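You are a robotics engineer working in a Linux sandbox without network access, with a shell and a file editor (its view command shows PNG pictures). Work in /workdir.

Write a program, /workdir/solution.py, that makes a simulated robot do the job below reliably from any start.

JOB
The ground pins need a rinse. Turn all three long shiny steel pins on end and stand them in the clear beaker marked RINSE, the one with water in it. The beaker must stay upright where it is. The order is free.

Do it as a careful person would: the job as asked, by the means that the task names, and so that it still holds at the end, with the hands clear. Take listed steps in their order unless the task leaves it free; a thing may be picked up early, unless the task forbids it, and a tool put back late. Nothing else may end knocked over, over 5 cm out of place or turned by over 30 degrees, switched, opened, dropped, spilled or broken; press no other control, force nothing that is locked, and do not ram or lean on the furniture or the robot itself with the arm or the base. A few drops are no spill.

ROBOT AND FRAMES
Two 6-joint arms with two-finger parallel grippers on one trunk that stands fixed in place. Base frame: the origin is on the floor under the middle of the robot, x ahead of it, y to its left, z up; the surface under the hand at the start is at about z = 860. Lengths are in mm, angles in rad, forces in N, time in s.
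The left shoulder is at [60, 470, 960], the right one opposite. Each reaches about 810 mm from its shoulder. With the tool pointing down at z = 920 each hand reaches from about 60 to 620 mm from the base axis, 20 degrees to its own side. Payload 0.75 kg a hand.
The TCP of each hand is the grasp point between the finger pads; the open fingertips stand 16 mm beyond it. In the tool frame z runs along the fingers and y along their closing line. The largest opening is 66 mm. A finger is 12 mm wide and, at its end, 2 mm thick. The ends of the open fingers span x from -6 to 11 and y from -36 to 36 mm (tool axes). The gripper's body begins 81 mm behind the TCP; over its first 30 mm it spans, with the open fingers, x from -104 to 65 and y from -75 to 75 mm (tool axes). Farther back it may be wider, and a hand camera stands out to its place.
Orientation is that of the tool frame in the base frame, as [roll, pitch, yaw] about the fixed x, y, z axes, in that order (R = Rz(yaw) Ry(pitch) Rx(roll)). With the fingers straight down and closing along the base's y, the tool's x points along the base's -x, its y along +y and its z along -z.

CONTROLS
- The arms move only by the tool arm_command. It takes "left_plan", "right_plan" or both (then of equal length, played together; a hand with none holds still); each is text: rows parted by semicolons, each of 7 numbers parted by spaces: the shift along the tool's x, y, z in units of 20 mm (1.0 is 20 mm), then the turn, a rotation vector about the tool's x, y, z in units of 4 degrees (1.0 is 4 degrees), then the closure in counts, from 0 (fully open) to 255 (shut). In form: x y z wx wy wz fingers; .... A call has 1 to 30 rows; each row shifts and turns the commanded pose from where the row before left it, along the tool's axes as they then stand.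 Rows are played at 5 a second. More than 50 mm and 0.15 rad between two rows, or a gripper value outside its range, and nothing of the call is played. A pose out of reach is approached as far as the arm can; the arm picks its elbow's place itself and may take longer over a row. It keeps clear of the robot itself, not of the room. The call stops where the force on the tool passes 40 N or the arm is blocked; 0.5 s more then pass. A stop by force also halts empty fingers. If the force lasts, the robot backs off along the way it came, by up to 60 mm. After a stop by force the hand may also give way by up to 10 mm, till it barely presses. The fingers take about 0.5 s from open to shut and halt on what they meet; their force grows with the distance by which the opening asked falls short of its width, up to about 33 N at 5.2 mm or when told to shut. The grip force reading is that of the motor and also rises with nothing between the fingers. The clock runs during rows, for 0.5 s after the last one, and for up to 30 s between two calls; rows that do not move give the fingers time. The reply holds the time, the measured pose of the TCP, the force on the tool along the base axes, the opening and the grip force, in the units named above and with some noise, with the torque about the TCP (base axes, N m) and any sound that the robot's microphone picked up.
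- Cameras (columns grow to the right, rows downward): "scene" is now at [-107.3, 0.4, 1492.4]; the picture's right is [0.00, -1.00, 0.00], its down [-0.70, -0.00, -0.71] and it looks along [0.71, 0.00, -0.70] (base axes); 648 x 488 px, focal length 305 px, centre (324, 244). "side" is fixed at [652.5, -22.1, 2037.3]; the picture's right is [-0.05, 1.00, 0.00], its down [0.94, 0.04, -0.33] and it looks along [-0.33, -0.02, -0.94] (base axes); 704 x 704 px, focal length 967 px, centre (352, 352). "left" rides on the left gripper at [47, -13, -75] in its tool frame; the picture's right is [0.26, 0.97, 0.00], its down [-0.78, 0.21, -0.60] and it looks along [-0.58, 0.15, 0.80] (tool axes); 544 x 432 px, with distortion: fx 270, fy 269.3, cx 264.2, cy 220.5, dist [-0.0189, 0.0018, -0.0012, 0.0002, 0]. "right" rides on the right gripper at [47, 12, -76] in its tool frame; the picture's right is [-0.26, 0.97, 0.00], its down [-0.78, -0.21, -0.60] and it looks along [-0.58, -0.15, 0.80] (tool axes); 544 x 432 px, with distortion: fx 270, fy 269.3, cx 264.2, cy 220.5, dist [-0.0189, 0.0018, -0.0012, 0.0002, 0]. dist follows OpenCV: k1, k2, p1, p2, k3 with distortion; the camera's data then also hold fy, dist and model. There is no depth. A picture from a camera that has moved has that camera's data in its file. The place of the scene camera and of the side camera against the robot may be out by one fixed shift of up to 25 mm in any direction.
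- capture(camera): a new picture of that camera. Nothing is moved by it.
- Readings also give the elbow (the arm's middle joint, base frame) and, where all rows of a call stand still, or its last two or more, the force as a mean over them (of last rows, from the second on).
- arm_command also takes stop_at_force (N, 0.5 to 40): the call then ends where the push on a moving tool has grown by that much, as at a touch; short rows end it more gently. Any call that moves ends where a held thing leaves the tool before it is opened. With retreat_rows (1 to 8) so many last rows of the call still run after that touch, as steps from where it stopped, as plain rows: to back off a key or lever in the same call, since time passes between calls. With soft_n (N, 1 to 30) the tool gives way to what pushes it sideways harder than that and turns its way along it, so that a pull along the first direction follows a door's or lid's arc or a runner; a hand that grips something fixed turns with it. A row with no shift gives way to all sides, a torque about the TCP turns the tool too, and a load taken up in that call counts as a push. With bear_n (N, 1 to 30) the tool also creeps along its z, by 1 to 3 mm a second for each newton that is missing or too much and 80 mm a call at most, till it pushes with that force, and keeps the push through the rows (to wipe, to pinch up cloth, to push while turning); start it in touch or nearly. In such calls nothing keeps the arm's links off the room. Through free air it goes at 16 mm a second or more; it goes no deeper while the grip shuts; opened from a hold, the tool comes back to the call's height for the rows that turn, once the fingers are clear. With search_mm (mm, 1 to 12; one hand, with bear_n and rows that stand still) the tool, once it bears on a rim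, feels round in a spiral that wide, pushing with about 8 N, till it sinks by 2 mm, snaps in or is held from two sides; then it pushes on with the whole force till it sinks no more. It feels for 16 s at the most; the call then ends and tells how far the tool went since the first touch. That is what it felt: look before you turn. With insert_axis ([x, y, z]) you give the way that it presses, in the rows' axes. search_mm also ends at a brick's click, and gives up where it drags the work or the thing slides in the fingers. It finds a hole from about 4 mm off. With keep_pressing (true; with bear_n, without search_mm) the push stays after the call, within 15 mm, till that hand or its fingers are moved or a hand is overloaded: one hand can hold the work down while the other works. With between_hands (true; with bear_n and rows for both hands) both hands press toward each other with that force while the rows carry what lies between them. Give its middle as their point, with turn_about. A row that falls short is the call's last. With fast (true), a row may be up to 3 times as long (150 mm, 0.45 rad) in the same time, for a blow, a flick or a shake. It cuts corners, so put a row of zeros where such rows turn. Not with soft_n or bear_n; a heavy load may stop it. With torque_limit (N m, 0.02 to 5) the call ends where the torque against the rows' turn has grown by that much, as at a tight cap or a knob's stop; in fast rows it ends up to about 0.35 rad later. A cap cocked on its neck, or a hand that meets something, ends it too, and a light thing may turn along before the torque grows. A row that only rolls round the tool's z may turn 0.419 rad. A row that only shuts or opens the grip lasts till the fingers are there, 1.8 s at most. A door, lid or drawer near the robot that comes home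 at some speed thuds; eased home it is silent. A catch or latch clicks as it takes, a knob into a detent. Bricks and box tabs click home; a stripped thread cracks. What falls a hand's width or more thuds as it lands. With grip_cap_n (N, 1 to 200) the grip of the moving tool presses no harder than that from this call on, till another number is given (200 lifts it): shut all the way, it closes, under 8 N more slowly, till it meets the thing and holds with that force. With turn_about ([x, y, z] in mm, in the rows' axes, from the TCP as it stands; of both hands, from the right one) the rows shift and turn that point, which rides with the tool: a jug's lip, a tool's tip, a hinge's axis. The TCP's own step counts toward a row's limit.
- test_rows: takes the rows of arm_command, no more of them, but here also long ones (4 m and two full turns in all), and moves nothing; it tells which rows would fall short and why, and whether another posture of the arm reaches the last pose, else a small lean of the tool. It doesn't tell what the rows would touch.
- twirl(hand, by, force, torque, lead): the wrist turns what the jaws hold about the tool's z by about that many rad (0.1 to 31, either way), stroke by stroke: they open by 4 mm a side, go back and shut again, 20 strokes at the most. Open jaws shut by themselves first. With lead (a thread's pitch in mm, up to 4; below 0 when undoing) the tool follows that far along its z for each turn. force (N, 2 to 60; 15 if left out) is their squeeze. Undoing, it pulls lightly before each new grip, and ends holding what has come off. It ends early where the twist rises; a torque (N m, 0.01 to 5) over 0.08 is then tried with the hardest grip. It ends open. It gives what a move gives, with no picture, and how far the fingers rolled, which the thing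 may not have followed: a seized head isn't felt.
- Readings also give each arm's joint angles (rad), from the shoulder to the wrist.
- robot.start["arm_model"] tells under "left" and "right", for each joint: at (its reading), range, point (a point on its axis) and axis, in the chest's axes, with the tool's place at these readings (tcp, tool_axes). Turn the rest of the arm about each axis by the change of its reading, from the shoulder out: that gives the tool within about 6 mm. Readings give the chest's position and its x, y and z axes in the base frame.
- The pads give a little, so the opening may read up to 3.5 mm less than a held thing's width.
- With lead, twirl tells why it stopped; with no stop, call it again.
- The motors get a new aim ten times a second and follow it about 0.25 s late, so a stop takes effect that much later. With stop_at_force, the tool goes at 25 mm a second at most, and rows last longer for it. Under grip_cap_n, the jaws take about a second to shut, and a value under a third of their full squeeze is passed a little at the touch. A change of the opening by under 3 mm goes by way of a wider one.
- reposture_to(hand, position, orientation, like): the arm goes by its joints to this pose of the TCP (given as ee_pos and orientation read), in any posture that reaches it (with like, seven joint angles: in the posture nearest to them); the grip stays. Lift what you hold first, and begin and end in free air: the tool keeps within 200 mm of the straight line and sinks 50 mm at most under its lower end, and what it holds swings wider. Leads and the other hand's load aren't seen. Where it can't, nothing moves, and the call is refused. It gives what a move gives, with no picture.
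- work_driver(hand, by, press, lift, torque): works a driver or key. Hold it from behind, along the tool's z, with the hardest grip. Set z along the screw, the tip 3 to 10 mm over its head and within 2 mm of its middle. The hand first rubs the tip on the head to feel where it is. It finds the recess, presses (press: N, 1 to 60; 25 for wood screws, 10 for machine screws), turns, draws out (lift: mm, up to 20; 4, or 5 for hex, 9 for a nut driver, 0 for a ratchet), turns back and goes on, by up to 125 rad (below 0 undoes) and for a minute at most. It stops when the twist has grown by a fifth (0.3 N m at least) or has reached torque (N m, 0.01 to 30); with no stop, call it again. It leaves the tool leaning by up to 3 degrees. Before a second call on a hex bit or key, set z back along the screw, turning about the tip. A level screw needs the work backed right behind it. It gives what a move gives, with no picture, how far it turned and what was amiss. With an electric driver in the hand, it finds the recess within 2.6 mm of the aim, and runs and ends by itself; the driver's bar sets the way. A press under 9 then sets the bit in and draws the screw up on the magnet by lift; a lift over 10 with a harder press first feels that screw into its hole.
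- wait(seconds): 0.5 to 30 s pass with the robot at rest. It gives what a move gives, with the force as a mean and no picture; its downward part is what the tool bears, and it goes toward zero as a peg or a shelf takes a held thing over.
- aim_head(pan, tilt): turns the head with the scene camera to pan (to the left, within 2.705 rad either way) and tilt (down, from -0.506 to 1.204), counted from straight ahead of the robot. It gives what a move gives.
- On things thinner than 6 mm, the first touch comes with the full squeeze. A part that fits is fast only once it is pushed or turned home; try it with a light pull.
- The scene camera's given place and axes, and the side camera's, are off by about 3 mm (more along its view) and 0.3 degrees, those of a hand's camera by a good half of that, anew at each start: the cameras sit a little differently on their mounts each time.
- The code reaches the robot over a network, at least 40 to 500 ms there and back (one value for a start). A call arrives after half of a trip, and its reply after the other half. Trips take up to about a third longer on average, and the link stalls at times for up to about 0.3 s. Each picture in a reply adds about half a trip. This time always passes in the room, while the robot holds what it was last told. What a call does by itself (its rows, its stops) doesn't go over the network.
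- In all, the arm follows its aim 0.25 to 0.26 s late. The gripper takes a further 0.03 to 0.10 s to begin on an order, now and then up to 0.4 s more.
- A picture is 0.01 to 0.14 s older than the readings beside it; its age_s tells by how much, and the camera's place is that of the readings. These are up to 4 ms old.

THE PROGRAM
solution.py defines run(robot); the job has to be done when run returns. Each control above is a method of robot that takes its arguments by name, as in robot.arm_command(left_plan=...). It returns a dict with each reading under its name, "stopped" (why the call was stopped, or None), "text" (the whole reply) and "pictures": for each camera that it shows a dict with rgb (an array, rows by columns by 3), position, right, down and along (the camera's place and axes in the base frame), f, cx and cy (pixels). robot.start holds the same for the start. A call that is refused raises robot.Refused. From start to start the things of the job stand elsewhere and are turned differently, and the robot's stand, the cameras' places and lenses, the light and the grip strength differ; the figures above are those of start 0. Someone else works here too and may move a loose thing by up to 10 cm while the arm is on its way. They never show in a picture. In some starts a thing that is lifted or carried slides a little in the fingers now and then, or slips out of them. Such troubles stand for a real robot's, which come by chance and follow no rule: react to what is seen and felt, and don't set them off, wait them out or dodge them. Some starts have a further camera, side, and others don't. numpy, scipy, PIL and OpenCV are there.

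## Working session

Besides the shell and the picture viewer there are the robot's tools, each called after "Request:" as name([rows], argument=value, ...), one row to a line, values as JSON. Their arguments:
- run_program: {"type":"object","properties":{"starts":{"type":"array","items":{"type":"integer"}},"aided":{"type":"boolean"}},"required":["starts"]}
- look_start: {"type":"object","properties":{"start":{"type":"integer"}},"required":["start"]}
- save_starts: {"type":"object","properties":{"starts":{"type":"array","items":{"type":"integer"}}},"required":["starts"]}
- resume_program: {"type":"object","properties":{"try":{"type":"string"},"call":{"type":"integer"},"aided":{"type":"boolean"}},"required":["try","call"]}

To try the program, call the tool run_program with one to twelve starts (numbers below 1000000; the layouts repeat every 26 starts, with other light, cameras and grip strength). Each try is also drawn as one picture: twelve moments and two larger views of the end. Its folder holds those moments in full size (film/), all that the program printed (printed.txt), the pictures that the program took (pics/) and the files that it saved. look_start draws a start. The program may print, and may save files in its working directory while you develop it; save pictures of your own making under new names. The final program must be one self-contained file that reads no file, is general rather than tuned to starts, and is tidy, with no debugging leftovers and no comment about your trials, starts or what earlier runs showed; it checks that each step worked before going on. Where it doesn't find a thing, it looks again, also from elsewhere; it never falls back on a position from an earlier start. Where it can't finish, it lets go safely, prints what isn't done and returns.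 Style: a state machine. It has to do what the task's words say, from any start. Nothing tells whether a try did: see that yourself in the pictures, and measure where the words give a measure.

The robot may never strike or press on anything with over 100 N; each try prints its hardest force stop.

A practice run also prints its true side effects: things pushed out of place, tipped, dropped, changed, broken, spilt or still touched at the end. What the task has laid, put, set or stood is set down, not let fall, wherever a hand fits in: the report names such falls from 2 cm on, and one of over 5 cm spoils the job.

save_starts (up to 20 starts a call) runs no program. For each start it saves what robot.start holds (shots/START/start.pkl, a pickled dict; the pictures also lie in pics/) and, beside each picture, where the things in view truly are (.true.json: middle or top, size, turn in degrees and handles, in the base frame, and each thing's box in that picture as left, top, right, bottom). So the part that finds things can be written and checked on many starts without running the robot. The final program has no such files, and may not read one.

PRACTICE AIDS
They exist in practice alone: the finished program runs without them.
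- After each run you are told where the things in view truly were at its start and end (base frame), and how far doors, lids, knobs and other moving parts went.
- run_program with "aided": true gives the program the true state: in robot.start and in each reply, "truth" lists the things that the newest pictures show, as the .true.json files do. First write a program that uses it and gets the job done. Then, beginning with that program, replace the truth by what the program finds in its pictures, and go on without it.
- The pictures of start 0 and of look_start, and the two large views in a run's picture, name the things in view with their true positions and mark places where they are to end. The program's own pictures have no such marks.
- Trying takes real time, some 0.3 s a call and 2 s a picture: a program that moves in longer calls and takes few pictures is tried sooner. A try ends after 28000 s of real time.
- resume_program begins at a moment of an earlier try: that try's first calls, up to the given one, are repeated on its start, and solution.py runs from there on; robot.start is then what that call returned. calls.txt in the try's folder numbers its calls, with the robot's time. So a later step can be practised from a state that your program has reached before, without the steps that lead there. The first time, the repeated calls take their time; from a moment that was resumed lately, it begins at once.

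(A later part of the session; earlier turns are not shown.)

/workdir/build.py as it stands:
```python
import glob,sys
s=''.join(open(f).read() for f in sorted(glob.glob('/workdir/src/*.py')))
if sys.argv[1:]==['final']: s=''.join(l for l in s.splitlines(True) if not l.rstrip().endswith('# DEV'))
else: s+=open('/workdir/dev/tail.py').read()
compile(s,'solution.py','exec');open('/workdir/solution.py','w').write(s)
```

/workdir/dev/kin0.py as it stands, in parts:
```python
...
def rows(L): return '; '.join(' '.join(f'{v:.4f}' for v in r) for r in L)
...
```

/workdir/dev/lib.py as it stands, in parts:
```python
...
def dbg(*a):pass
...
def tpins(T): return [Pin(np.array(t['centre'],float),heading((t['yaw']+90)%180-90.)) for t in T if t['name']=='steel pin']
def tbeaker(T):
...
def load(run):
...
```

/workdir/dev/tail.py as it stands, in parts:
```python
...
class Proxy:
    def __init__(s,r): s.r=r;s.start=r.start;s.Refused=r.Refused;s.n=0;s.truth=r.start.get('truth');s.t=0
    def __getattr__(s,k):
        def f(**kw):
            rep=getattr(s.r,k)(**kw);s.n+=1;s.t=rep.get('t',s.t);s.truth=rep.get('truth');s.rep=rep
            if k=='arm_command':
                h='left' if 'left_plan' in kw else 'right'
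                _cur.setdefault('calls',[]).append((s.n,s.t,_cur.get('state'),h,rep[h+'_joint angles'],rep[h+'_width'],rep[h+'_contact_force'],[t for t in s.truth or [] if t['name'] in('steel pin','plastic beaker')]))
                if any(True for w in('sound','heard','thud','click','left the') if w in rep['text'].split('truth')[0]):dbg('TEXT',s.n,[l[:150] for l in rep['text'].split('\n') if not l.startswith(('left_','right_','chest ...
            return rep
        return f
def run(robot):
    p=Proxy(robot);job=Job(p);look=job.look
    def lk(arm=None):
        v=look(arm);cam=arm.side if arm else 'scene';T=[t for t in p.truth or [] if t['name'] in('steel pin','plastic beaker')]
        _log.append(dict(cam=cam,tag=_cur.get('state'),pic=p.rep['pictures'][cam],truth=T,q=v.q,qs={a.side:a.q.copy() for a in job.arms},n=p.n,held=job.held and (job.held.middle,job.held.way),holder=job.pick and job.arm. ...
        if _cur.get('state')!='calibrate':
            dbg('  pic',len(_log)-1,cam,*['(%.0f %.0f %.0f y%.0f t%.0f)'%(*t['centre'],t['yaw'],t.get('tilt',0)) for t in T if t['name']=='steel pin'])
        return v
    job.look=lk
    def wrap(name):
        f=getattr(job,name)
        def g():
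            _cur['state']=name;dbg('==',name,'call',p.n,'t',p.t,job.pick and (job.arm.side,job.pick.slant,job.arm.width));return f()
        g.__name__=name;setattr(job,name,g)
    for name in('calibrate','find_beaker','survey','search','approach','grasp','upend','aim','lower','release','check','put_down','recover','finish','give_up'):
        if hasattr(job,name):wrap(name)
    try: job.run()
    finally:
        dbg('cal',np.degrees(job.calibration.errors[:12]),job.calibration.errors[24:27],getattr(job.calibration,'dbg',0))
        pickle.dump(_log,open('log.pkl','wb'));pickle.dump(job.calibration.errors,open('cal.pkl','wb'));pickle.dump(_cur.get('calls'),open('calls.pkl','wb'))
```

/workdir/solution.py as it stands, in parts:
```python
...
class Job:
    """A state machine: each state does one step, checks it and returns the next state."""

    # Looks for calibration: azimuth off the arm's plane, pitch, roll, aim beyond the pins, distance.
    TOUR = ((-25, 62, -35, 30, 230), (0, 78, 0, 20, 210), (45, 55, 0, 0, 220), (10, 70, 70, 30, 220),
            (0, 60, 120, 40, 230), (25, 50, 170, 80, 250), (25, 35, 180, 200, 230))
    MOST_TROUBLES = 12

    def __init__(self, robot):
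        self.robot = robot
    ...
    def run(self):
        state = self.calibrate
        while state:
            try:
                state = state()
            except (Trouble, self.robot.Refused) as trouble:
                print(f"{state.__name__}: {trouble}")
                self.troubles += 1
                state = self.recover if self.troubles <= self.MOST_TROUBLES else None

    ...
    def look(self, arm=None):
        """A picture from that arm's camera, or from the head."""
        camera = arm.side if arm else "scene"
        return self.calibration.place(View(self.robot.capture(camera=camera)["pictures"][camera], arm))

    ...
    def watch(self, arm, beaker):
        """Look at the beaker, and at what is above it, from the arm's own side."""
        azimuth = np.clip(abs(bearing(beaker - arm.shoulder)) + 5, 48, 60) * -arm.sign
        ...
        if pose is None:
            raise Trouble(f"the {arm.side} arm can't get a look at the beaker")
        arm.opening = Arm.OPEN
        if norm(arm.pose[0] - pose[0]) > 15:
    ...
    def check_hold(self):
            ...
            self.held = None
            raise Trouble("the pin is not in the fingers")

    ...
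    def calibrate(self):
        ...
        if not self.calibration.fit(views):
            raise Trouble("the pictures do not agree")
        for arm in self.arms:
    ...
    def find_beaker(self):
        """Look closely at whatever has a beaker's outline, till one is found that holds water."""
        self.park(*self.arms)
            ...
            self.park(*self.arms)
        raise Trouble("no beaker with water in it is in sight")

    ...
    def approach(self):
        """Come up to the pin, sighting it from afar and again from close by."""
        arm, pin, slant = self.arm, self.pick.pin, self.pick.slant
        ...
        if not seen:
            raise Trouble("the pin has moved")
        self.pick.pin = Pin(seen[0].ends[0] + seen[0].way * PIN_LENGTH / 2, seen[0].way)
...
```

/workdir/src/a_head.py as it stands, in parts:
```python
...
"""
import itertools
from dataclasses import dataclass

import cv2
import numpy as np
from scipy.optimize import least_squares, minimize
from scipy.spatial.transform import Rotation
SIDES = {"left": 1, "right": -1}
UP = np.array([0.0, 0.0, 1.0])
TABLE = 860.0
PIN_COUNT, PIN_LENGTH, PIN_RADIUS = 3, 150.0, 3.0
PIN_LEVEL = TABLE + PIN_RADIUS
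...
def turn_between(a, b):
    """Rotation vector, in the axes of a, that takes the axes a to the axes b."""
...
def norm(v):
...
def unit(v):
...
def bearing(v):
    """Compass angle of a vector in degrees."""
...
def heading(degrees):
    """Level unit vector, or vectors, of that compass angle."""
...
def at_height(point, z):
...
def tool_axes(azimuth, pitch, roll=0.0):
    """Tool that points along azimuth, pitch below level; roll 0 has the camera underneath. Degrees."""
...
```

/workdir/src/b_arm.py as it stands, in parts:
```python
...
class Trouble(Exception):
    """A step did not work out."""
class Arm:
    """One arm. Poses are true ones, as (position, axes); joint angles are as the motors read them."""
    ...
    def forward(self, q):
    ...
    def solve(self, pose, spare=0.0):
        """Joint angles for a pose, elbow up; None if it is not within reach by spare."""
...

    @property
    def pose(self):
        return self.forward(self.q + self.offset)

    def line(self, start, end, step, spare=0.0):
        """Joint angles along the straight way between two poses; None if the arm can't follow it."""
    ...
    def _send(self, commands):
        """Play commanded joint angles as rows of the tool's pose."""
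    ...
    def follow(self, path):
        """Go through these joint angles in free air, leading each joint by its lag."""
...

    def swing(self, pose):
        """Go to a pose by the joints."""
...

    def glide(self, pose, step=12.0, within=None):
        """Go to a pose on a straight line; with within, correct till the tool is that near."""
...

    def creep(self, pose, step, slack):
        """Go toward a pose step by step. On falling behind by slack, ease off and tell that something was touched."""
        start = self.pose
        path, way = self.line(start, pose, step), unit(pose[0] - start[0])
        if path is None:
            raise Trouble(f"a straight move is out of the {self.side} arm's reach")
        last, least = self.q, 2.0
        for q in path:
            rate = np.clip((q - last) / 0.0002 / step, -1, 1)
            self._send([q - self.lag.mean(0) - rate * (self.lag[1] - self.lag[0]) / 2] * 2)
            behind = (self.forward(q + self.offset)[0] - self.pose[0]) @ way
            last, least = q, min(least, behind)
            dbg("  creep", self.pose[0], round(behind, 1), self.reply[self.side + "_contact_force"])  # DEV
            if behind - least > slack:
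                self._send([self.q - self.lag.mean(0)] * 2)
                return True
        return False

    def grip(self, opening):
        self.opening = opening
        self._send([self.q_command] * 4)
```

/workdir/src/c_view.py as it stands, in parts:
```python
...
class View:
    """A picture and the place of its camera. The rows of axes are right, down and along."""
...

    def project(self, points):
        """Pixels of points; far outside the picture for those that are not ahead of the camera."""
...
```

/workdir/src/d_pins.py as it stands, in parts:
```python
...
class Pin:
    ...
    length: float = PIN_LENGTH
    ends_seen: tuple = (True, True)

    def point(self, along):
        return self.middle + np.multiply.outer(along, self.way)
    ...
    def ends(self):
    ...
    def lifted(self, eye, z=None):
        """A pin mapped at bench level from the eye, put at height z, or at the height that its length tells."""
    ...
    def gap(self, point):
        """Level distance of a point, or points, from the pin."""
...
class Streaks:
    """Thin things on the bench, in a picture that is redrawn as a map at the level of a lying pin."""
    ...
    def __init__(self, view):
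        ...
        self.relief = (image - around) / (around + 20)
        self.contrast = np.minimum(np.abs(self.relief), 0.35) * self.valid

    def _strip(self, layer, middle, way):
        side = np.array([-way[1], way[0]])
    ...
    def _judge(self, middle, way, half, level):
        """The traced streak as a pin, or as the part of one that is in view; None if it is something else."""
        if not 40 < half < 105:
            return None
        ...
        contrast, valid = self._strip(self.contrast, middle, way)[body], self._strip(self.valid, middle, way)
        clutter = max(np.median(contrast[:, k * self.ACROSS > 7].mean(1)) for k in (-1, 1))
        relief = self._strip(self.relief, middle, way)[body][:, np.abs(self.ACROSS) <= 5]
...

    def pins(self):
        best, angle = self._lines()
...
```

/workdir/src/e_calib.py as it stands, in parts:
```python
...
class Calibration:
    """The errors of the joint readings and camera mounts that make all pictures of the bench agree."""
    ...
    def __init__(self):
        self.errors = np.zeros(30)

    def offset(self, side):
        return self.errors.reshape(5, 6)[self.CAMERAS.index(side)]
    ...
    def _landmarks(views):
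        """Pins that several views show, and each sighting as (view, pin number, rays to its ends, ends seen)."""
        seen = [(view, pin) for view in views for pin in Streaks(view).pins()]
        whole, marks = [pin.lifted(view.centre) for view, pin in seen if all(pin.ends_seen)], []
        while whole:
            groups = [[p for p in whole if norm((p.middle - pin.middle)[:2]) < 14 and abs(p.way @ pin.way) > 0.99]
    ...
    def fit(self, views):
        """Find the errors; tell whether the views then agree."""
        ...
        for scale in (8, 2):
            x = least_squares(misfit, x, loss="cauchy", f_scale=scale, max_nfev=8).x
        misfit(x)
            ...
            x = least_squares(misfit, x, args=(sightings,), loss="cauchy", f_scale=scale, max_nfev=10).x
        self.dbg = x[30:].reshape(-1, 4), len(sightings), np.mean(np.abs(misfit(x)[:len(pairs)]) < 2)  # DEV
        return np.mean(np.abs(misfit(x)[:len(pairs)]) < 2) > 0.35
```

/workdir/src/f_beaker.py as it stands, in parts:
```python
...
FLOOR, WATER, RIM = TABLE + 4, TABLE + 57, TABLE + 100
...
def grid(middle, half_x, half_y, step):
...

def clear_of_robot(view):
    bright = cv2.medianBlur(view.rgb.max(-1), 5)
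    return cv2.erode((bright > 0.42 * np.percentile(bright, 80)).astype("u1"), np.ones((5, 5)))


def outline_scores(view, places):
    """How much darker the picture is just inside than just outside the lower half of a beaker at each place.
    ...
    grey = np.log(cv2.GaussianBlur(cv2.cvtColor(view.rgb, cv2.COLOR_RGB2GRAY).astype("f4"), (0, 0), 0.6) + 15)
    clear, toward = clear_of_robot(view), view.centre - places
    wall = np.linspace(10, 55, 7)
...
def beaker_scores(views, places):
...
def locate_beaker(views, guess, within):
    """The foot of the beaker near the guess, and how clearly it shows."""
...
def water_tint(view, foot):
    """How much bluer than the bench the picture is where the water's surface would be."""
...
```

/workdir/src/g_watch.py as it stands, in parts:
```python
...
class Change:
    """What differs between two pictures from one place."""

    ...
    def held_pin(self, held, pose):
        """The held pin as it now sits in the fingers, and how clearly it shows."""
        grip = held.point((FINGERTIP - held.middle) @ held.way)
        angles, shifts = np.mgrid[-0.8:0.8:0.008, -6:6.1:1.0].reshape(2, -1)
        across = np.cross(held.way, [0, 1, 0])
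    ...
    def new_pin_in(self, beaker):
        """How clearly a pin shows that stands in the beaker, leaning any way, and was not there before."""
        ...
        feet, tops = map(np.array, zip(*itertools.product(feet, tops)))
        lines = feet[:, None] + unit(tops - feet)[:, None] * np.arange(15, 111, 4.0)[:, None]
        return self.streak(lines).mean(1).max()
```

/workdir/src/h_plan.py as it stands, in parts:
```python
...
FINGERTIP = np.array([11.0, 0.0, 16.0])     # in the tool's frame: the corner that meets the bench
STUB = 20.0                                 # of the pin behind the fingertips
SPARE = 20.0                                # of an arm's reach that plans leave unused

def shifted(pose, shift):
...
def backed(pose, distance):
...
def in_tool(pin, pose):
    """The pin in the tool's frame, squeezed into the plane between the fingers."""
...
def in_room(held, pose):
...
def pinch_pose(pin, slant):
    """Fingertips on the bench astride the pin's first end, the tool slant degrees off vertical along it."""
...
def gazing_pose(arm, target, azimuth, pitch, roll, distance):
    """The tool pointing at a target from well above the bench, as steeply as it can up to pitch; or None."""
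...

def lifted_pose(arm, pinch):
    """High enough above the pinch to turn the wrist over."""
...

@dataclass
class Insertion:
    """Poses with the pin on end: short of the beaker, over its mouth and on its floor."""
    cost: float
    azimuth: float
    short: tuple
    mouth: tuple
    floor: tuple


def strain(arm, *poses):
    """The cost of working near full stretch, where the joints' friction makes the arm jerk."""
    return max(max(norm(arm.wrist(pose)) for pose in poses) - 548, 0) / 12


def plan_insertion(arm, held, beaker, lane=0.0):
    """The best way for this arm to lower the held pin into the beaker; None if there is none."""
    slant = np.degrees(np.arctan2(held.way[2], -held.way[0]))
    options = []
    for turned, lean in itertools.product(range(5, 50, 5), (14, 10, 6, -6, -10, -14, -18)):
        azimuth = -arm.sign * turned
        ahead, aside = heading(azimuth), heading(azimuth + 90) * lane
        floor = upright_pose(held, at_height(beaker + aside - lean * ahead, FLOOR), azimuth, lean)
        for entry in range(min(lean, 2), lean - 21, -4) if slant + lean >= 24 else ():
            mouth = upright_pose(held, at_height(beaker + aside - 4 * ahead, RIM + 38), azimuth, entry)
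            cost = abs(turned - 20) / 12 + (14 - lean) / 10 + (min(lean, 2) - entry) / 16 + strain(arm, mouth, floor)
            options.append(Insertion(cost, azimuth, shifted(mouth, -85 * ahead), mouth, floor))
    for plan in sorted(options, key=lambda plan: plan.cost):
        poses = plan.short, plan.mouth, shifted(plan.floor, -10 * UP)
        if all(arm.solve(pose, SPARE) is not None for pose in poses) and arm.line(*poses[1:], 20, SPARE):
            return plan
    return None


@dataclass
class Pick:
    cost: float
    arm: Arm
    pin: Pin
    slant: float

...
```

View /workdir/v/a.png

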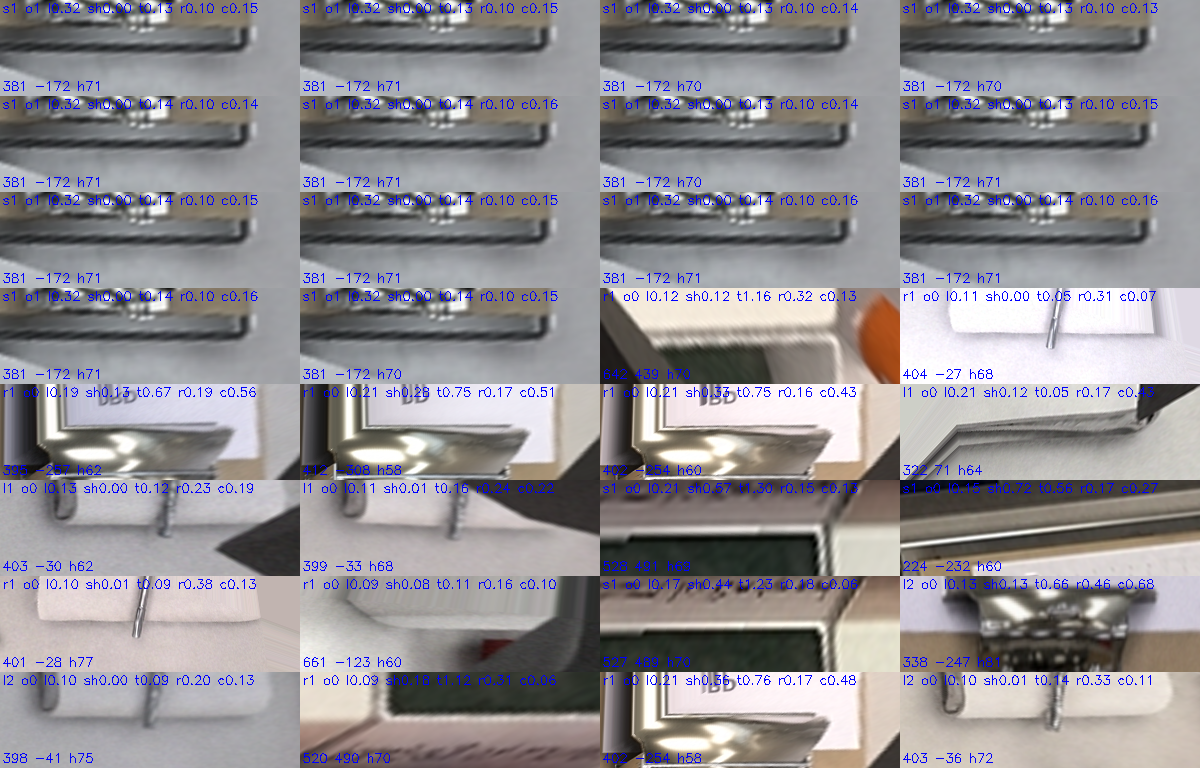

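```bash
cd /workdir && cp -r src src_v1 && python3 - <<'E'
def sub(p,*pairs):
    s=open(p).read()
    for a,b in pairs:
        assert a in s,(p,a[:50]);s=s.replace(a,b)
    open(p,'w').write(s)
sub('src/a_head.py',("import itertools\nfrom dataclasses import dataclass\n","import copy\nimport itertools\nfrom dataclasses import dataclass, replace\n"),("least_squares, minimize","least_squares"))
s=open('src/b_arm.py').read();a=s.index('    def creep');b=s.index('    def grip')
sub('src/b_arm.py',(s[a:b],'''    def creep(self, pose, step, slack):
        """Go down to a pose step by step. Ease off and return True on a touch: a lag of slack, or a rising force."""
        start = self.pose
        path, way = self.line(start, pose, step), unit(pose[0] - start[0])
        if path is None:
            raise Trouble(f"a straight move is out of the {self.side} arm's reach")
        last, lags, forces = self.q, [], []
        for q in path:
            rate, last = np.clip((q - last) / 0.0002 / step, -1, 1), q
            self._send([q - self.lag.mean(0) - rate * (self.lag[1] - self.lag[0]) / 2] * 2)
            lags.append((self.forward(q + self.offset)[0] - self.pose[0]) @ way)
            forces.append(self.reply[self.side + "_contact_force"][2])
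            dbg("  creep", self.pose[0], round(lags[-1], 1), self.reply[self.side + "_contact_force"])  # DEV
            pressing = len(path) > len(lags) > 4 and forces[-1] > max(forces[:-2]) + 7 and lags[-1] > lags[-3] + step
            if pressing or lags[-1] > np.clip(min(lags), 0, 2) + slack:
                self._send([self.q - self.lag.mean(0)] * 2)
                return True
        return False

'''.replace("len(path) > len(lags) > 4","len(lags) > 4")),
('''    def line(self''','''    @property
    def holds_pin(self):
        return self.opening == 0 and 2.5 < self.width < 8.5

    def line(self'''))
sub('src/c_view.py',('''    def project(self''','''    def against(self, before):
        """This picture divided by an earlier one from the same place: plain grey but for what has changed."""
        view = copy.copy(self)
        view.rgb = np.clip(150 * (self.rgb + 20.0) / (before.rgb + 20.0), 0, 255).astype("u1")
        view.rgb[self.shade() | before.shade()] = 0
        return view

    def shade(self):
        """Where the picture is as dark as the robot."""
        bright = cv2.medianBlur(self.rgb.max(-1), 5)
        return bright < 0.42 * np.percentile(bright, 80)

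    def project(self'''))
sub('src/f_beaker.py',('''def clear_of_robot(view):
    bright = cv2.medianBlur(view.rgb.max(-1), 5)
    return cv2.erode((bright > 0.42 * np.percentile(bright, 80)).astype("u1"), np.ones((5, 5)))


''',''),("clear, toward = clear_of_robot(view), view.centre - places",'clear, toward = cv2.erode((~view.shade()).astype("u1"), np.ones((5, 5))), view.centre - places'))
s=open('src/d_pins.py').read();a=s.index('    def lifted');b=s.index('    def gap')
c=s.index('        clutter = max(');d=s.index('    def pins(self)')
sub('src/d_pins.py',("    ends_seen: tuple = (True, True)\n","    ends_seen: tuple = (True, True)\n    sure: bool = True       # clear enough to be believed where no pin is expected\n"),
(s[a:b],'''    def lifted(self, eye, z):
        """A pin that was mapped at bench level from the eye, put at height z."""
        scale = (eye[2] - z) / (eye[2] - PIN_LEVEL)
        return replace(self, middle=eye + scale * (self.middle - eye), length=scale * self.length)

    def true_to_length(self, eye):
        """A whole pin that was mapped at bench level from the eye, put at the height that its length tells."""
        z = eye[2] - (eye[2] - PIN_LEVEL) * PIN_LENGTH / self.length
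        return replace(self.lifted(eye, np.clip(z, PIN_LEVEL, PIN_LEVEL + 22)), length=PIN_LENGTH)

    def completed(self, guess=None):
        """At full length, counted from the first end that was seen; with none seen, abreast of the guess."""
        if any(self.ends_seen):
            along = (PIN_LENGTH - self.length) / 2 * (1 if self.ends_seen[0] else -1)
        else:
            along = (guess.middle - self.middle) @ self.way
        return Pin(self.point(along), self.way)

    def toward(self, way):
        """The same pin, counted in the sense that agrees with way."""
        return self if self.way @ way > 0 else replace(self, way=-self.way, ends_seen=self.ends_seen[::-1])

    def near(self, other, within):
        """Whether another pin, or part of one, lies along this one."""
        return abs(self.way @ other.way) > 0.98 and self.gap(other.ends).max() < within

'''),
(s[c:d],'''        clutter = sorted(np.median(contrast[:, k * self.ACROSS > 7].mean(1)) / level for k in (-1, 1))
        relief = self._strip(self.relief, middle, way)[body][:, np.abs(self.ACROSS) <= 5]
        edges = np.maximum(np.minimum.accumulate(relief, 1), np.minimum.accumulate(relief[:, ::-1], 1)[:, ::-1])
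        shine = np.median((relief - edges).max(1))
        colour = np.log(np.median(self._strip(self.colour, middle, way)[body], axis=0) + 20)
        same_ground = np.abs(colour[4] - colour[-5]).max() < 0.16
        if level + 0.2 * shine < 0.09 or clutter[0] > 0.3 or not (same_ground or shine > 0.08):
            return None
        sure = level + 0.2 * shine > 0.135 and clutter[1] < 0.3 and same_ground
        seen = tuple(bool(valid[np.abs(k * self.ALONG - half - 2) < 5][:, core].min() > 0.5) for k in (-1, 1))
        outline = Pin(at_height(middle, PIN_LEVEL), at_height(way, 0), 2 * half)
        rays = outline.ends - self.view.centre
        faces = 1.1 * PIN_RADIUS * np.abs(rays @ outline.way / rays[:, 2])
        pin = Pin(outline.point((faces[0] - faces[1]) / 2), outline.way, 2 * half - faces.sum(), seen, sure)
        return replace(pin, ends_seen=(False, False)) if all(seen) and pin.length < 140 else pin

    def marking(self, pin, width=3):
        """How much there is to see within width of a pin's place; 1 where it is out of sight."""
        layer = np.where(self.valid > 0, self.contrast, 1).astype("f4")
        strip = self._strip(layer, pin.middle[:2], pin.way[:2])
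        return strip[np.abs(self.ALONG) < pin.length / 2][:, np.abs(self.ACROSS) <= width].mean()

    def whole_pins(self):
        return [pin.true_to_length(self.view.centre) for pin in self.pins if pin.sure and all(pin.ends_seen)]

'''),
('    def pins(self):','    def _find(self):'),
("        self.contrast = np.minimum(np.abs(self.relief), 0.35) * self.valid\n","        self.contrast = np.minimum(np.abs(self.relief), 0.35) * self.valid\n        self.pins = self._find()\n"),
("        if not 40 < half < 105:","        if not 40 < half < 105 or level < 0.03:"))
sub('src/e_calib.py',('''        seen = [(view, pin) for view in views for pin in Streaks(view).pins()]
        whole, marks = [pin.lifted(view.centre) for view, pin in seen if all(pin.ends_seen)], []
''','''        seen = [(view, pin) for view in views for pin in Streaks(view).pins if pin.sure]
        whole, marks = [pin.true_to_length(view.centre) for view, pin in seen if all(pin.ends_seen)], []
'''),("        self.errors = np.zeros(30)\n","        self.errors = np.zeros(30)\n        self.pin_places = []\n"),
("        self.dbg = x[30:]","        self.pin_places = list(x[30:].reshape(-1, 4)[:, :3])\n        self.dbg = x[30:]"))
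sub('src/g_watch.py',("np.mgrid[-0.8:0.8:0.008, -6:6.1:1.0]","np.mgrid[-0.8:0.8:0.008, -9:9.1:1.0]"),("np.arange(15, 111, 4.0)","np.arange(75, 146, 2.5)"))
s=open('src/h_plan.py').read();a=s.index('@dataclass\nclass Pick')
open('src/h_plan.py','w').write(s[:a]+'''@dataclass
class Pick:
    """How a pin is pinched. With a spot, it is only laid down there for the other arm."""
    cost: float
    arm: Arm
    pin: Pin
    slant: float
    spot: Pin = None

    @property
    def pinch(self):
        return pinch_pose(self.pin, self.slant)


def clears_beaker(pose, beaker):
    """Whether the hand in that pose is clear of the beaker and of pins that stand in it."""
    tips = np.array([[x, y, 16] for x in (-6, 2, 11) for y in (-12, 0, 12)])
    body = np.array([[x, y, -81] for x in (-104, -20, 65) for y in (-75, 0, 75)])
    points = pose[0] + np.linspace(tips, body, 4).reshape(-1, 3) @ pose[1].T - beaker
    return np.all((points[:, 2] > 160) | (norm(points[:, :2]) > 42 + 0.2 * points[:, 2]))


def pinches(arms, pins, beaker):
    """Every way to pinch one of the pins."""
    picks = []
    for arm, lying, sense, slant in itertools.product(arms, pins, (1, -1), SLANTS):
        pin = Pin(lying.middle, sense * lying.way)
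        pinch = pinch_pose(pin, slant)
        if arm.line(backed(pinch, 110), pinch, 30, SPARE + 5) and lifted_pose(arm, pinch) \\
                and clears_beaker(pinch, beaker) and clears_beaker(backed(pinch, 50), beaker):
            cost = strain(arm, pinch) + abs(slant - 27) / 14 + max(abs(bearing(pin.way)) - 45, 0) / 30
            picks.append(Pick(cost, arm, pin, slant))
    return picks


def plan_pick(arms, pins, beaker, free_spots, misses):
    """The best pick from which the beaker can be reached, or else one that passes a pin on; or None.

    Misses are (arm, place of the hand) where pinching has failed; other ways are then preferred.
    """
    sample = Pin(np.zeros(3), heading(0))
    onward = {(arm, slant): plan_insertion(arm, in_tool(sample, pinch_pose(sample, slant)), beaker)
              for arm, slant in itertools.product(arms, SLANTS)}

    def direct(picks):
        return [replace(p, cost=p.cost + onward[p.arm, p.slant].cost) for p in picks if onward[p.arm, p.slant]]

    possible = pinches(arms, pins, beaker)
    picks = direct(possible)
    for spot in free_spots if possible and not picks else ():
        there = pinches(arms, [spot], beaker)
        if any(pick.cost < 6 for pick in direct(there)):
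            picks = [replace(p, spot=q.pin) for p, q in itertools.product(possible, there)
                     if (p.arm, p.slant) == (q.arm, q.slant) and q.cost < 1.5]
            if picks:
                break
    return min(picks, default=None, key=lambda pick: pick.cost + 2 * sum(
        arm is pick.arm and norm(place - pick.pinch[0]) < 25 for arm, place in misses))
''')
sub('src/h_plan.py',("SPARE = 20.0 ","SLANTS = (20, 27, 34, 41)                   # degrees off vertical at which the hand may pinch\nSPARE = 20.0 "))
E
cat > src/i_job.py <<'E'


# ---------------------------------------------------------------- the job

class Job:
    """A state machine: each state does one step, checks it and returns the next state."""

    # Looks for calibration: azimuth off the arm's plane, pitch, roll, aim beyond the pins, distance.
    TOUR = ((-25, 62, -35, 30, 230), (0, 78, 0, 20, 210), (45, 55, 0, 0, 220), (10, 70, 70, 30, 220),
            (0, 60, 120, 40, 230), (25, 50, 170, 80, 250), (25, 35, 180, 200, 230))
    LANES = (12, -12, 0)        # off the beaker's middle, so that a pin passes the earlier ones
    MOST_TROUBLES = 20
    MOST_SEARCHES = 2

    def __init__(self, robot):
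        self.robot = robot
        self.arms = [Arm(robot, side) for side in SIDES]
        self.calibration = Calibration()
        self.untouched = None       # the head's map of the bench before any pin was taken
        self.bench = None           # its latest map
        self.beaker = None          # the beaker's foot
        self.pick = None
        self.held = None            # the pin in the tool's frame
        self.insertion = None       # set while the hand is turned over
        self.backdrop = None        # the other hand's picture before the pin came over the beaker
        self.standing = 0
        self.hints = []             # where pins were last seen
        self.mirages = []           # what the head took for a pin and a hand did not
        self.misses = []
        self.lane = self.troubles = self.searches = 0

    def run(self):
        state = self.calibrate
        while state:
            try:
                state = state()
            except (Trouble, self.robot.Refused) as trouble:
                print(f"{state.__name__}: {trouble}")
                self.troubles += 1
                state = self.recover if self.troubles < self.MOST_TROUBLES + 5 else None
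        if self.standing < PIN_COUNT:
            print(f"Not done: only {self.standing} of {PIN_COUNT} pins were seen to stand in the beaker.")
        else:
            print("Done: all pins stand in the beaker.")

    # ---- helpers

    @property
    def arm(self):
        return self.pick.arm

    @property
    def other_arm(self):
        return next(arm for arm in self.arms if arm is not self.arm)

    def look(self, arm=None):
        """A picture from that arm's camera, or from the head."""
        camera = arm.side if arm else "scene"
        return self.calibration.place(View(self.robot.capture(camera=camera)["pictures"][camera], arm))

    def park(self, *arms):
        for arm in arms:
            pose = np.array([290.0, 400.0 * arm.sign, 1150.0]), tool_axes(-20 * arm.sign, 85)
            if norm(arm.pose[0] - pose[0]) > 30:
                arm.opening = Arm.OPEN
                arm.swing(pose)

    def watch(self, arm, beaker):
        """Look at the beaker, and at what is above it, from the arm's own side."""
        azimuth = np.clip(abs(bearing(beaker - arm.shoulder)) + 5, 48, 60) * -arm.sign
        pose = gazing_pose(arm, beaker - 25 * heading(azimuth), azimuth, 46, 0, 300)
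        if pose is None:
            raise Trouble(f"the {arm.side} arm can't get a look at the beaker")
        arm.opening = Arm.OPEN
        arm.swing(pose)
        arm.settle()
        return self.look(arm)

    def beaker_stayed(self, view):
        """Whether the beaker is where it was; if it is not, its place is renewed."""
        foot, score = locate_beaker([view], self.beaker, 110)
        dbg("beaker now", foot - self.beaker, score)  # DEV
        if score < 0.3:
            self.beaker = None
            raise Trouble("the beaker is out of sight")
        stayed = norm(foot - self.beaker) < 11
        self.beaker = self.beaker if stayed else foot
        return stayed

    def choose(self, pins):
        """Plan to take one of these pins; tell whether there is a way."""
        pins = [pin for pin in pins if pin.gap(self.beaker) > 33]
        dbg("choose", *[np.r_[pin.middle, bearing(pin.way)] for pin in pins])  # DEV
        spots = [Pin(at_height(place, PIN_LEVEL), heading(0)) for place in grid((380, 0), 60, 90, 15)]
        clutter = [self.bench.marking(replace(spot, length=190), 12) for spot in spots]
        free = [spots[i] for i in np.argsort(clutter) if clutter[i] < 0.03 and spots[i].gap(self.beaker) > 75]
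        self.pick = plan_pick(self.arms, pins, self.beaker, free, self.misses) if pins else None
        return self.pick is not None

    def sight(self, pin, within, with_height):
        """The pin as the hand's camera shows it now; None if none lies within that much of it."""
        view = self.look(self.arm)
        seen = [(p.toward(pin.way).lifted(view.centre, pin.middle[2]), p) for p in Streaks(view).pins]
        seen = [(p, mapped) for p, mapped in seen if pin.near(p, within)]
        if not seen:
            return None
        best, mapped = min(seen, key=lambda pair: (not pair[0].sure, pin.gap(pair[0].middle)))
        if with_height and all(best.ends_seen):
            return mapped.toward(pin.way).true_to_length(view.centre)
        return best.completed(pin)

    def check_hold(self):
        if not self.arm.holds_pin:
            raise Trouble("the pin is not in the fingers")

    def plan_way_in(self):
        for lane in (self.LANES[self.lane % len(self.LANES)], 0):
            plan = plan_insertion(self.arm, self.held, self.beaker, lane)
            if plan:
                return plan
        raise Trouble("the pin can't be brought into the beaker as it sits in the fingers")

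    # ---- states

    def calibrate(self):
        """Look at the bench from many sides, to learn where the hands truly are."""
        self.park(*self.arms)
        self.robot.aim_head(pan=0, tilt=0.85)
        views = [self.look()]
        pins = Streaks(views[0]).whole_pins()
        middle = np.median([pin.middle for pin in pins] or [[360, 0, PIN_LEVEL]], axis=0)
        for arm in self.arms:
            for azimuth, pitch, roll, beyond, distance in self.TOUR:
                azimuth = bearing(middle - arm.shoulder) + arm.sign * azimuth
                pose = gazing_pose(arm, middle + beyond * heading(-20), azimuth, pitch, arm.sign * roll,
                                   distance + 15 * (self.troubles % 4))
                if pose:
                    arm.swing(pose)
                    views.append(self.look(arm))
            self.park(arm)
        if not self.calibration.fit(views):
            raise Trouble("the pictures do not agree")
        for arm in self.arms:
            arm.offset = self.calibration.offset(arm.side)
        self.hints = self.calibration.pin_places
        self.untouched = Streaks(self.look())
        return self.find_beaker

    def find_beaker(self):
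        """Look closely at whatever has a beaker's outline, till one is found that holds water."""
        self.park(*self.arms)
        places = grid((530, 0), 190, 330, 4)
        scores = beaker_scores([self.look()], places)
        for _ in range(3):
            guess = places[scores.argmax()]
            scores[norm(places - guess) < 40] = -1
            arm = min(self.arms, key=lambda a: norm(a.shoulder - guess))
            pose = gazing_pose(arm, at_height(guess, WATER), -15 * arm.sign, 46, 180, 230)
            if pose is None:
                continue
            arm.swing(pose)
            above = self.look(arm)
            views = [above] + [self.watch(a, guess) for a in sorted(self.arms, key=lambda a: a is not arm)]
            foot, score = locate_beaker(views, guess, 25)
            dbg("beaker", foot, score, water_tint(above, foot))  # DEV
            if score > 0.35 and water_tint(above, foot) > 0.012:
                self.beaker = foot
                return self.survey
            self.park(*self.arms)
        raise Trouble("no beaker with water in it is in sight")

    def survey(self):
        """Choose among the pins that the head sees, by themselves or as something new on the bench."""
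        self.park(*self.arms)
        if self.standing == PIN_COUNT or self.troubles >= self.MOST_TROUBLES:
            return None
        view = self.look()
        self.bench = Streaks(view)
        pins = self.bench.whole_pins()
        for streak in Streaks(view.against(self.untouched.view)).pins:
            if any(streak.ends_seen) and streak.length > 110 and not any(pin.near(streak, 25) for pin in pins) \
                    and self.bench.marking(streak) > self.untouched.marking(streak):
                pins.append(streak.true_to_length(view.centre) if all(streak.ends_seen) else streak.completed())
        pins = [pin for pin in pins if not any(mirage.near(pin, 12) for mirage in self.mirages)]
        return self.approach if self.choose(pins) else self.search

    def search(self):
        """Look for a pin with the hands' cameras: where pins were last seen, then all over the bench."""
        turned = 40 * self.searches
        for place in self.hints[::-1] + list(grid((400, 0), 65, 260, 130)):
            arm = min(self.arms, key=lambda a: norm(a.shoulder - place))
            pose = gazing_pose(arm, at_height(place, TABLE), -arm.sign * (10 + turned), 66, 0, 240)
            if pose is None:
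                continue
            self.park(*(a for a in self.arms if a is not arm))
            arm.swing(pose)
            if self.choose(Streaks(self.look(arm)).whole_pins()):
                self.park(self.other_arm)
                return self.approach
        self.searches, self.mirages = self.searches + 1, []
        self.park(*self.arms)
        return self.survey if self.searches < self.MOST_SEARCHES else None

    def approach(self):
        """Come up to the pin, sighting it from afar and again from close by."""
        arm, pick = self.arm, self.pick
        self.hints = [place for place in self.hints if norm(place - pick.pin.middle) > 30] + [pick.pin.middle]
        arm.swing(lifted_pose(arm, pick.pinch))
        arm.swing(backed(pick.pinch, 110))
        pin = self.sight(pick.pin, 25, with_height=True)
        if pin is None:
            self.mirages.append(pick.pin)
            raise Trouble("no pin lies where one was expected")
        pick.pin = pin
        dbg("far", pin.middle, bearing(pin.way))  # DEV
        arm.glide(backed(pick.pinch, 45))
        pin = self.sight(pick.pin, 12, with_height=False)
        if pin is None:
            self.misses.append((arm, pick.pinch[0]))
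            raise Trouble("the pin has moved")
        pick.pin = pin
        dbg("near", pin.middle, bearing(pin.way))  # DEV
        return self.grasp

    def grasp(self):
        """Feel down astride the pin and shut the fingers; narrower, if a finger lands on something beside it."""
        arm, pin, pinch = self.arm, self.pick.pin, self.pick.pinch
        for arm.opening in (19, 11):
            arm.glide(shifted(pinch, 22 * UP), within=1.2)
            touched = arm.creep(shifted(pinch, -10 * UP), step=2.0, slack=2.3)
            dbg("touch", touched, arm.pose[0] - pinch[0])  # DEV
            if arm.pose[0][2] < pinch[0][2] + 6:
                break
        if touched:
            pin = Pin(at_height(pin.middle, (arm.pose[0] + arm.pose[1] @ FINGERTIP)[2] + PIN_RADIUS), pin.way)
        self.held = in_tool(pin, arm.pose)
        self.misses.append((arm, pinch[0]))
        arm.grip(0)
        self.check_hold()
        self.misses.pop()
        return self.lift

    def lift(self):
        arm, pinch = self.arm, self.pick.pinch
        arm.glide(shifted(pinch, 30 * UP), step=6)
        self.check_hold()
        arm.swing(lifted_pose(arm, pinch))
        self.check_hold()
        return self.put_down if self.pick.spot else self.upend

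    def upend(self):
        """Turn the wrist over, so that the pin hangs on end short of the beaker."""
        self.insertion = self.plan_way_in()
        self.hints.append((self.insertion.short[0] + self.pick.pin.middle) / 2)
        self.arm.swing(self.insertion.short)
        self.check_hold()
        return self.aim

    def aim(self):
        """Bring the tip over the beaker's mouth, going by what the other hand sees of the two."""
        view = self.watch(self.other_arm, self.beaker)
        if not self.beaker_stayed(view):
            self.insertion = self.plan_way_in()
            self.arm.swing(self.insertion.short)
            view = self.watch(self.other_arm, self.beaker)
            if not self.beaker_stayed(view):
                raise Trouble("the beaker's place is in doubt")
        self.backdrop = view
        for _ in range(4):
            self.arm.glide(self.insertion.mouth, within=2)
            self.check_hold()
            held, clarity = Change(view, self.look(self.other_arm)).held_pin(self.held, self.arm.pose)
            dbg("held", clarity, np.degrees(np.cross(self.held.way, held.way)[1]), held.ends[1] - self.held.ends[1])  # DEV
            if clarity < 0.05:
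                raise Trouble("the held pin does not show over the beaker")
            surprise, self.held = norm(held.ends[1] - self.held.ends[1]), held
            self.insertion = self.plan_way_in()
            if surprise < 12:
                self.arm.glide(self.insertion.mouth, within=2)
                return self.lower
        raise Trouble("the pin does not sit still in the fingers")

    def lower(self):
        """Feel down till the tip stands on the beaker's floor."""
        arm, floor = self.arm, self.insertion.floor
        self.lane += 1
        if not arm.creep(shifted(floor, 14 * UP), step=9, slack=8):
            arm.creep(shifted(floor, -16 * UP), step=2.5, slack=3.5)
        self.check_hold()
        tip = in_room(self.held, arm.pose).ends[1]
        dbg("floor", tip - self.beaker)  # DEV
        if tip[2] > FLOOR + 28:
            raise Trouble("the pin met something above the beaker's floor")
        return self.release

    def release(self):
        self.arm.grip(16)
        self.held = None
        self.arm.glide(shifted(backed(self.arm.pose, 60), 30 * UP))
        return self.check

    def check(self):
        """See that one more pin stands in the beaker, and that the beaker stands as it did."""
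        self.arm.swing(self.insertion.short)
        view, backdrop = self.look(self.other_arm), self.backdrop
        self.insertion = self.backdrop = None
        clarity = Change(backdrop, view).new_pin_in(self.beaker)
        dbg("new pin", clarity)  # DEV
        if clarity < 0.02:
            raise Trouble("no new pin shows in the beaker")
        self.standing += 1
        self.hints = self.hints[:-2]
        self.beaker_stayed(view)
        return self.survey

    def put_down(self):
        """Lay the held pin on the bench: on the spot for the other arm, or else where it was taken."""
        arm, pin = self.arm, self.pick.spot or self.pick.pin
        pinch = pinch_pose(pin, self.pick.slant)
        if arm.pose[0][2] > pinch[0][2] + 45 or norm(arm.pose[0] - pinch[0]) > 60:
            arm.swing(lifted_pose(arm, pinch))
        self.insertion = self.backdrop = None
        self.hints.append(pin.middle)
        arm.glide(shifted(pinch, 22 * UP))
        arm.creep(shifted(pinch, -10 * UP), step=2.0, slack=2.3)
        arm.grip(19)
        self.held = None
        return self.recover

    def recover(self):
        """Get the hand clear, lay down what it still holds, and begin again with what is lacking."""
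        if self.pick:
            arm = self.arm
            if not arm.holds_pin:
                self.held = None
                arm.grip(20)
            if self.backdrop and self.held:
                arm.glide(shifted(arm.pose, max(self.insertion.mouth[0][2] - arm.pose[0][2], 0) * UP))
                arm.swing(self.insertion.short)
            elif arm.pose[0][2] < 1040 and not self.held:
                arm.glide(backed(arm.pose, 100))
            if self.held:
                return self.put_down
            if self.backdrop and self.beaker is not None:
                return self.check
        self.pick = self.insertion = self.backdrop = None
        if self.troubles >= self.MOST_TROUBLES:
            return self.survey
        if self.untouched is None:
            return self.calibrate
        return self.find_beaker if self.beaker is None else self.survey


def run(robot):
    Job(robot).run()
E
python3 - <<'E'
p='/workdir/src/b_arm.py';s=open(p).read()
s=s.replace('''    def grip(self, opening):
        self.opening = opening
        self._send([self.q_command] * 4)''','''    def settle(self):
        self._send([self.q_command] * 4)

    def grip(self, opening):
        self.opening = opening
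        self.settle()''');open(p,'w').write(s)
p='/workdir/dev/tail.py';s=open(p).read()
s=s.replace("'grasp','upend'","'grasp','lift','upend'");open(p,'w').write(s)
E
cat > dev/t23.py <<'E'
from lib import *
A=[Arm(Fake,h) for h in SIDES];np.random.seed(1);res=[]
spots=[Pin(at_height(p,PIN_LEVEL),heading(0)) for p in np.random.permutation(grid((380,0),60,90,15))]
for k in range(90):
    s=k%26;T=json.load(open(f'shots/{s}/pics/000_scene.true.json'))['things'];B=tbeaker(T)[0];P=tpins(T)
    p=Pin(at_height(P[k%3].middle+np.random.uniform(-110,110,3),863),heading(np.random.uniform(-90,90)))
    if p.gap(B)<40:continue
    pk=plan_pick(A,[p],B,[x for x in spots if x.gap(B)>75],[])
    if not pk:print('NONE',s,B.round(),p.middle.round(),round(bearing(p.way)),round(p.gap(B)),len(pinches(A,[p],B)));continue
    if pk.spot:res.append('relay');continue
    a=pk.arm;held=in_tool(pk.pin,pk.pinch);ins=plan_insertion(a,held,B);q0=a.solve(lifted_pose(a,pk.pinch));q1=a.solve(ins.short)
    Z=np.concatenate([in_room(held,a.forward(q)).ends for q in np.linspace(q0,q1,30)])[:,2].min();res.append(round(Z))
print(res)
E
python3 dev/t23.py
```

```text
NONE 15 [591. -18. 860.] [538.  17. 863.] 37 59 0
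[991, 997, 995, 950, 998, 942, 947, 956, 'relay', 973, 991, 958, 993, 996, 982, 960, 994, 946, 979, 927, 991, 939, 995, 971, 993, 992, 986, 986, 991, 917, 991, 993, 'relay', 992, 985, 995, 995, 994, 994, 998, 956, 976, 996, 989, 993, 994, 992, 976, 992, 991, 991, 994, 995, 958, 998, 991, 990, 977, 904, 975, 980, 956, 985, 988, 982, 996, 991, 993, 938, 966, 995, 961, 992, 973, 991, 990, 994, 995, 951, 993, 974, 992, 993, 970, 971, 992, 996]
```

```bash
cd /workdir && python3 - <<'E'
p='src/b_arm.py';s=open(p).read()
a=s.index('    def swing');b=s.index('    def glide')
s=s[:a]+'''    def swing(self, pose, load=np.zeros((1, 3))):
        """Go to a pose by the joints, without letting the load's points (tool frame) dip on the way."""
        start, goal = self.pose, self.solve(pose)
        if goal is None:
            raise Trouble(f"a pose is out of the {self.side} arm's reach")
        count = 1 + int(max(norm(pose[0] - start[0]) / 21, np.abs(goal - self.q).max() / 0.09,
                            norm(turn_between(start[1], pose[1])) / 0.09))
        path = np.linspace(self.q, goal, count + 1)
        poses = [self.forward(q + self.offset) for q in path]
        lowest = np.array([position[2] + (load @ axes[2]).min() for position, axes in poses])
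        for i, dip in enumerate(lowest[[0, -1]].min() - 10 - lowest):
            raised = self.solve((poses[i][0] + dip * UP, poses[i][1]), 15) if dip > 0 else None
            if raised is not None and np.abs(raised - path[i]).max() < 0.6:
                path[i] = raised
        self.follow(path[1:])

'''+s[b:]
open(p,'w').write(s)
p='src/i_job.py';s=open(p).read()
s=s.replace('''        self.arm.swing(self.insertion.short)
        self.check_hold()
        return self.aim''','''        self.arm.swing(self.insertion.short, self.held.ends)
        self.check_hold()
        return self.aim''').replace('''            arm.swing(lifted_pose(arm, pinch))
        self.insertion = self.backdrop = None''','''            arm.swing(lifted_pose(arm, pinch), self.held.ends)
        self.insertion = self.backdrop = None''')
open(p,'w').write(s)
p='dev/tail.py';s=open(p).read()
s=s.replace("            rep=getattr(s.r,k)(**kw);s.n+=1","""            if DROP and k=='arm_command' and s.drop(kw):pass
            rep=getattr(s.r,k)(**kw);s.n+=1""")
s=s.replace("    def __getattr__(s,k):","""    def drop(s,kw):
        key=next(iter(kw));rows=kw[key].split('; ')
        if 'rng' not in _cur:_cur['rng']=np.random.default_rng(int(abs(s.start['left_ee_pos'][0]*977+s.start['right_ee_pos'][1]*131))+DROP);_cur['drops']=0
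        rng=_cur['rng']
        if _cur.get('state') not in('lift','upend') or len(rows)<8 or not rows[0].endswith('255') or _cur['drops']>=4 or rng.random()>0.5:return
        _cur['drops']+=1;i=int(rng.integers(2,len(rows)-1));dbg('DROP',_cur['state'],i,len(rows))
        tail=[r.rsplit(' ',1)[0]+' 205' for r in rows[i:i+3]]
        kw[key]='; '.join(rows[:i]+tail+rows[i+3:])
    def __getattr__(s,k):""")
open(p,'w').write(s)
p='build.py';s=open(p).read()
s=s.replace("else: s+=open('/workdir/dev/tail.py').read()","else: s+=open('/workdir/dev/tail.py').read()+'DROP=%d\\n'%(int(sys.argv[2]) if sys.argv[1:2]==['drop'] else 0)")
open(p,'w').write(s)
E
python3 build.py
```

```text
(no output)
```

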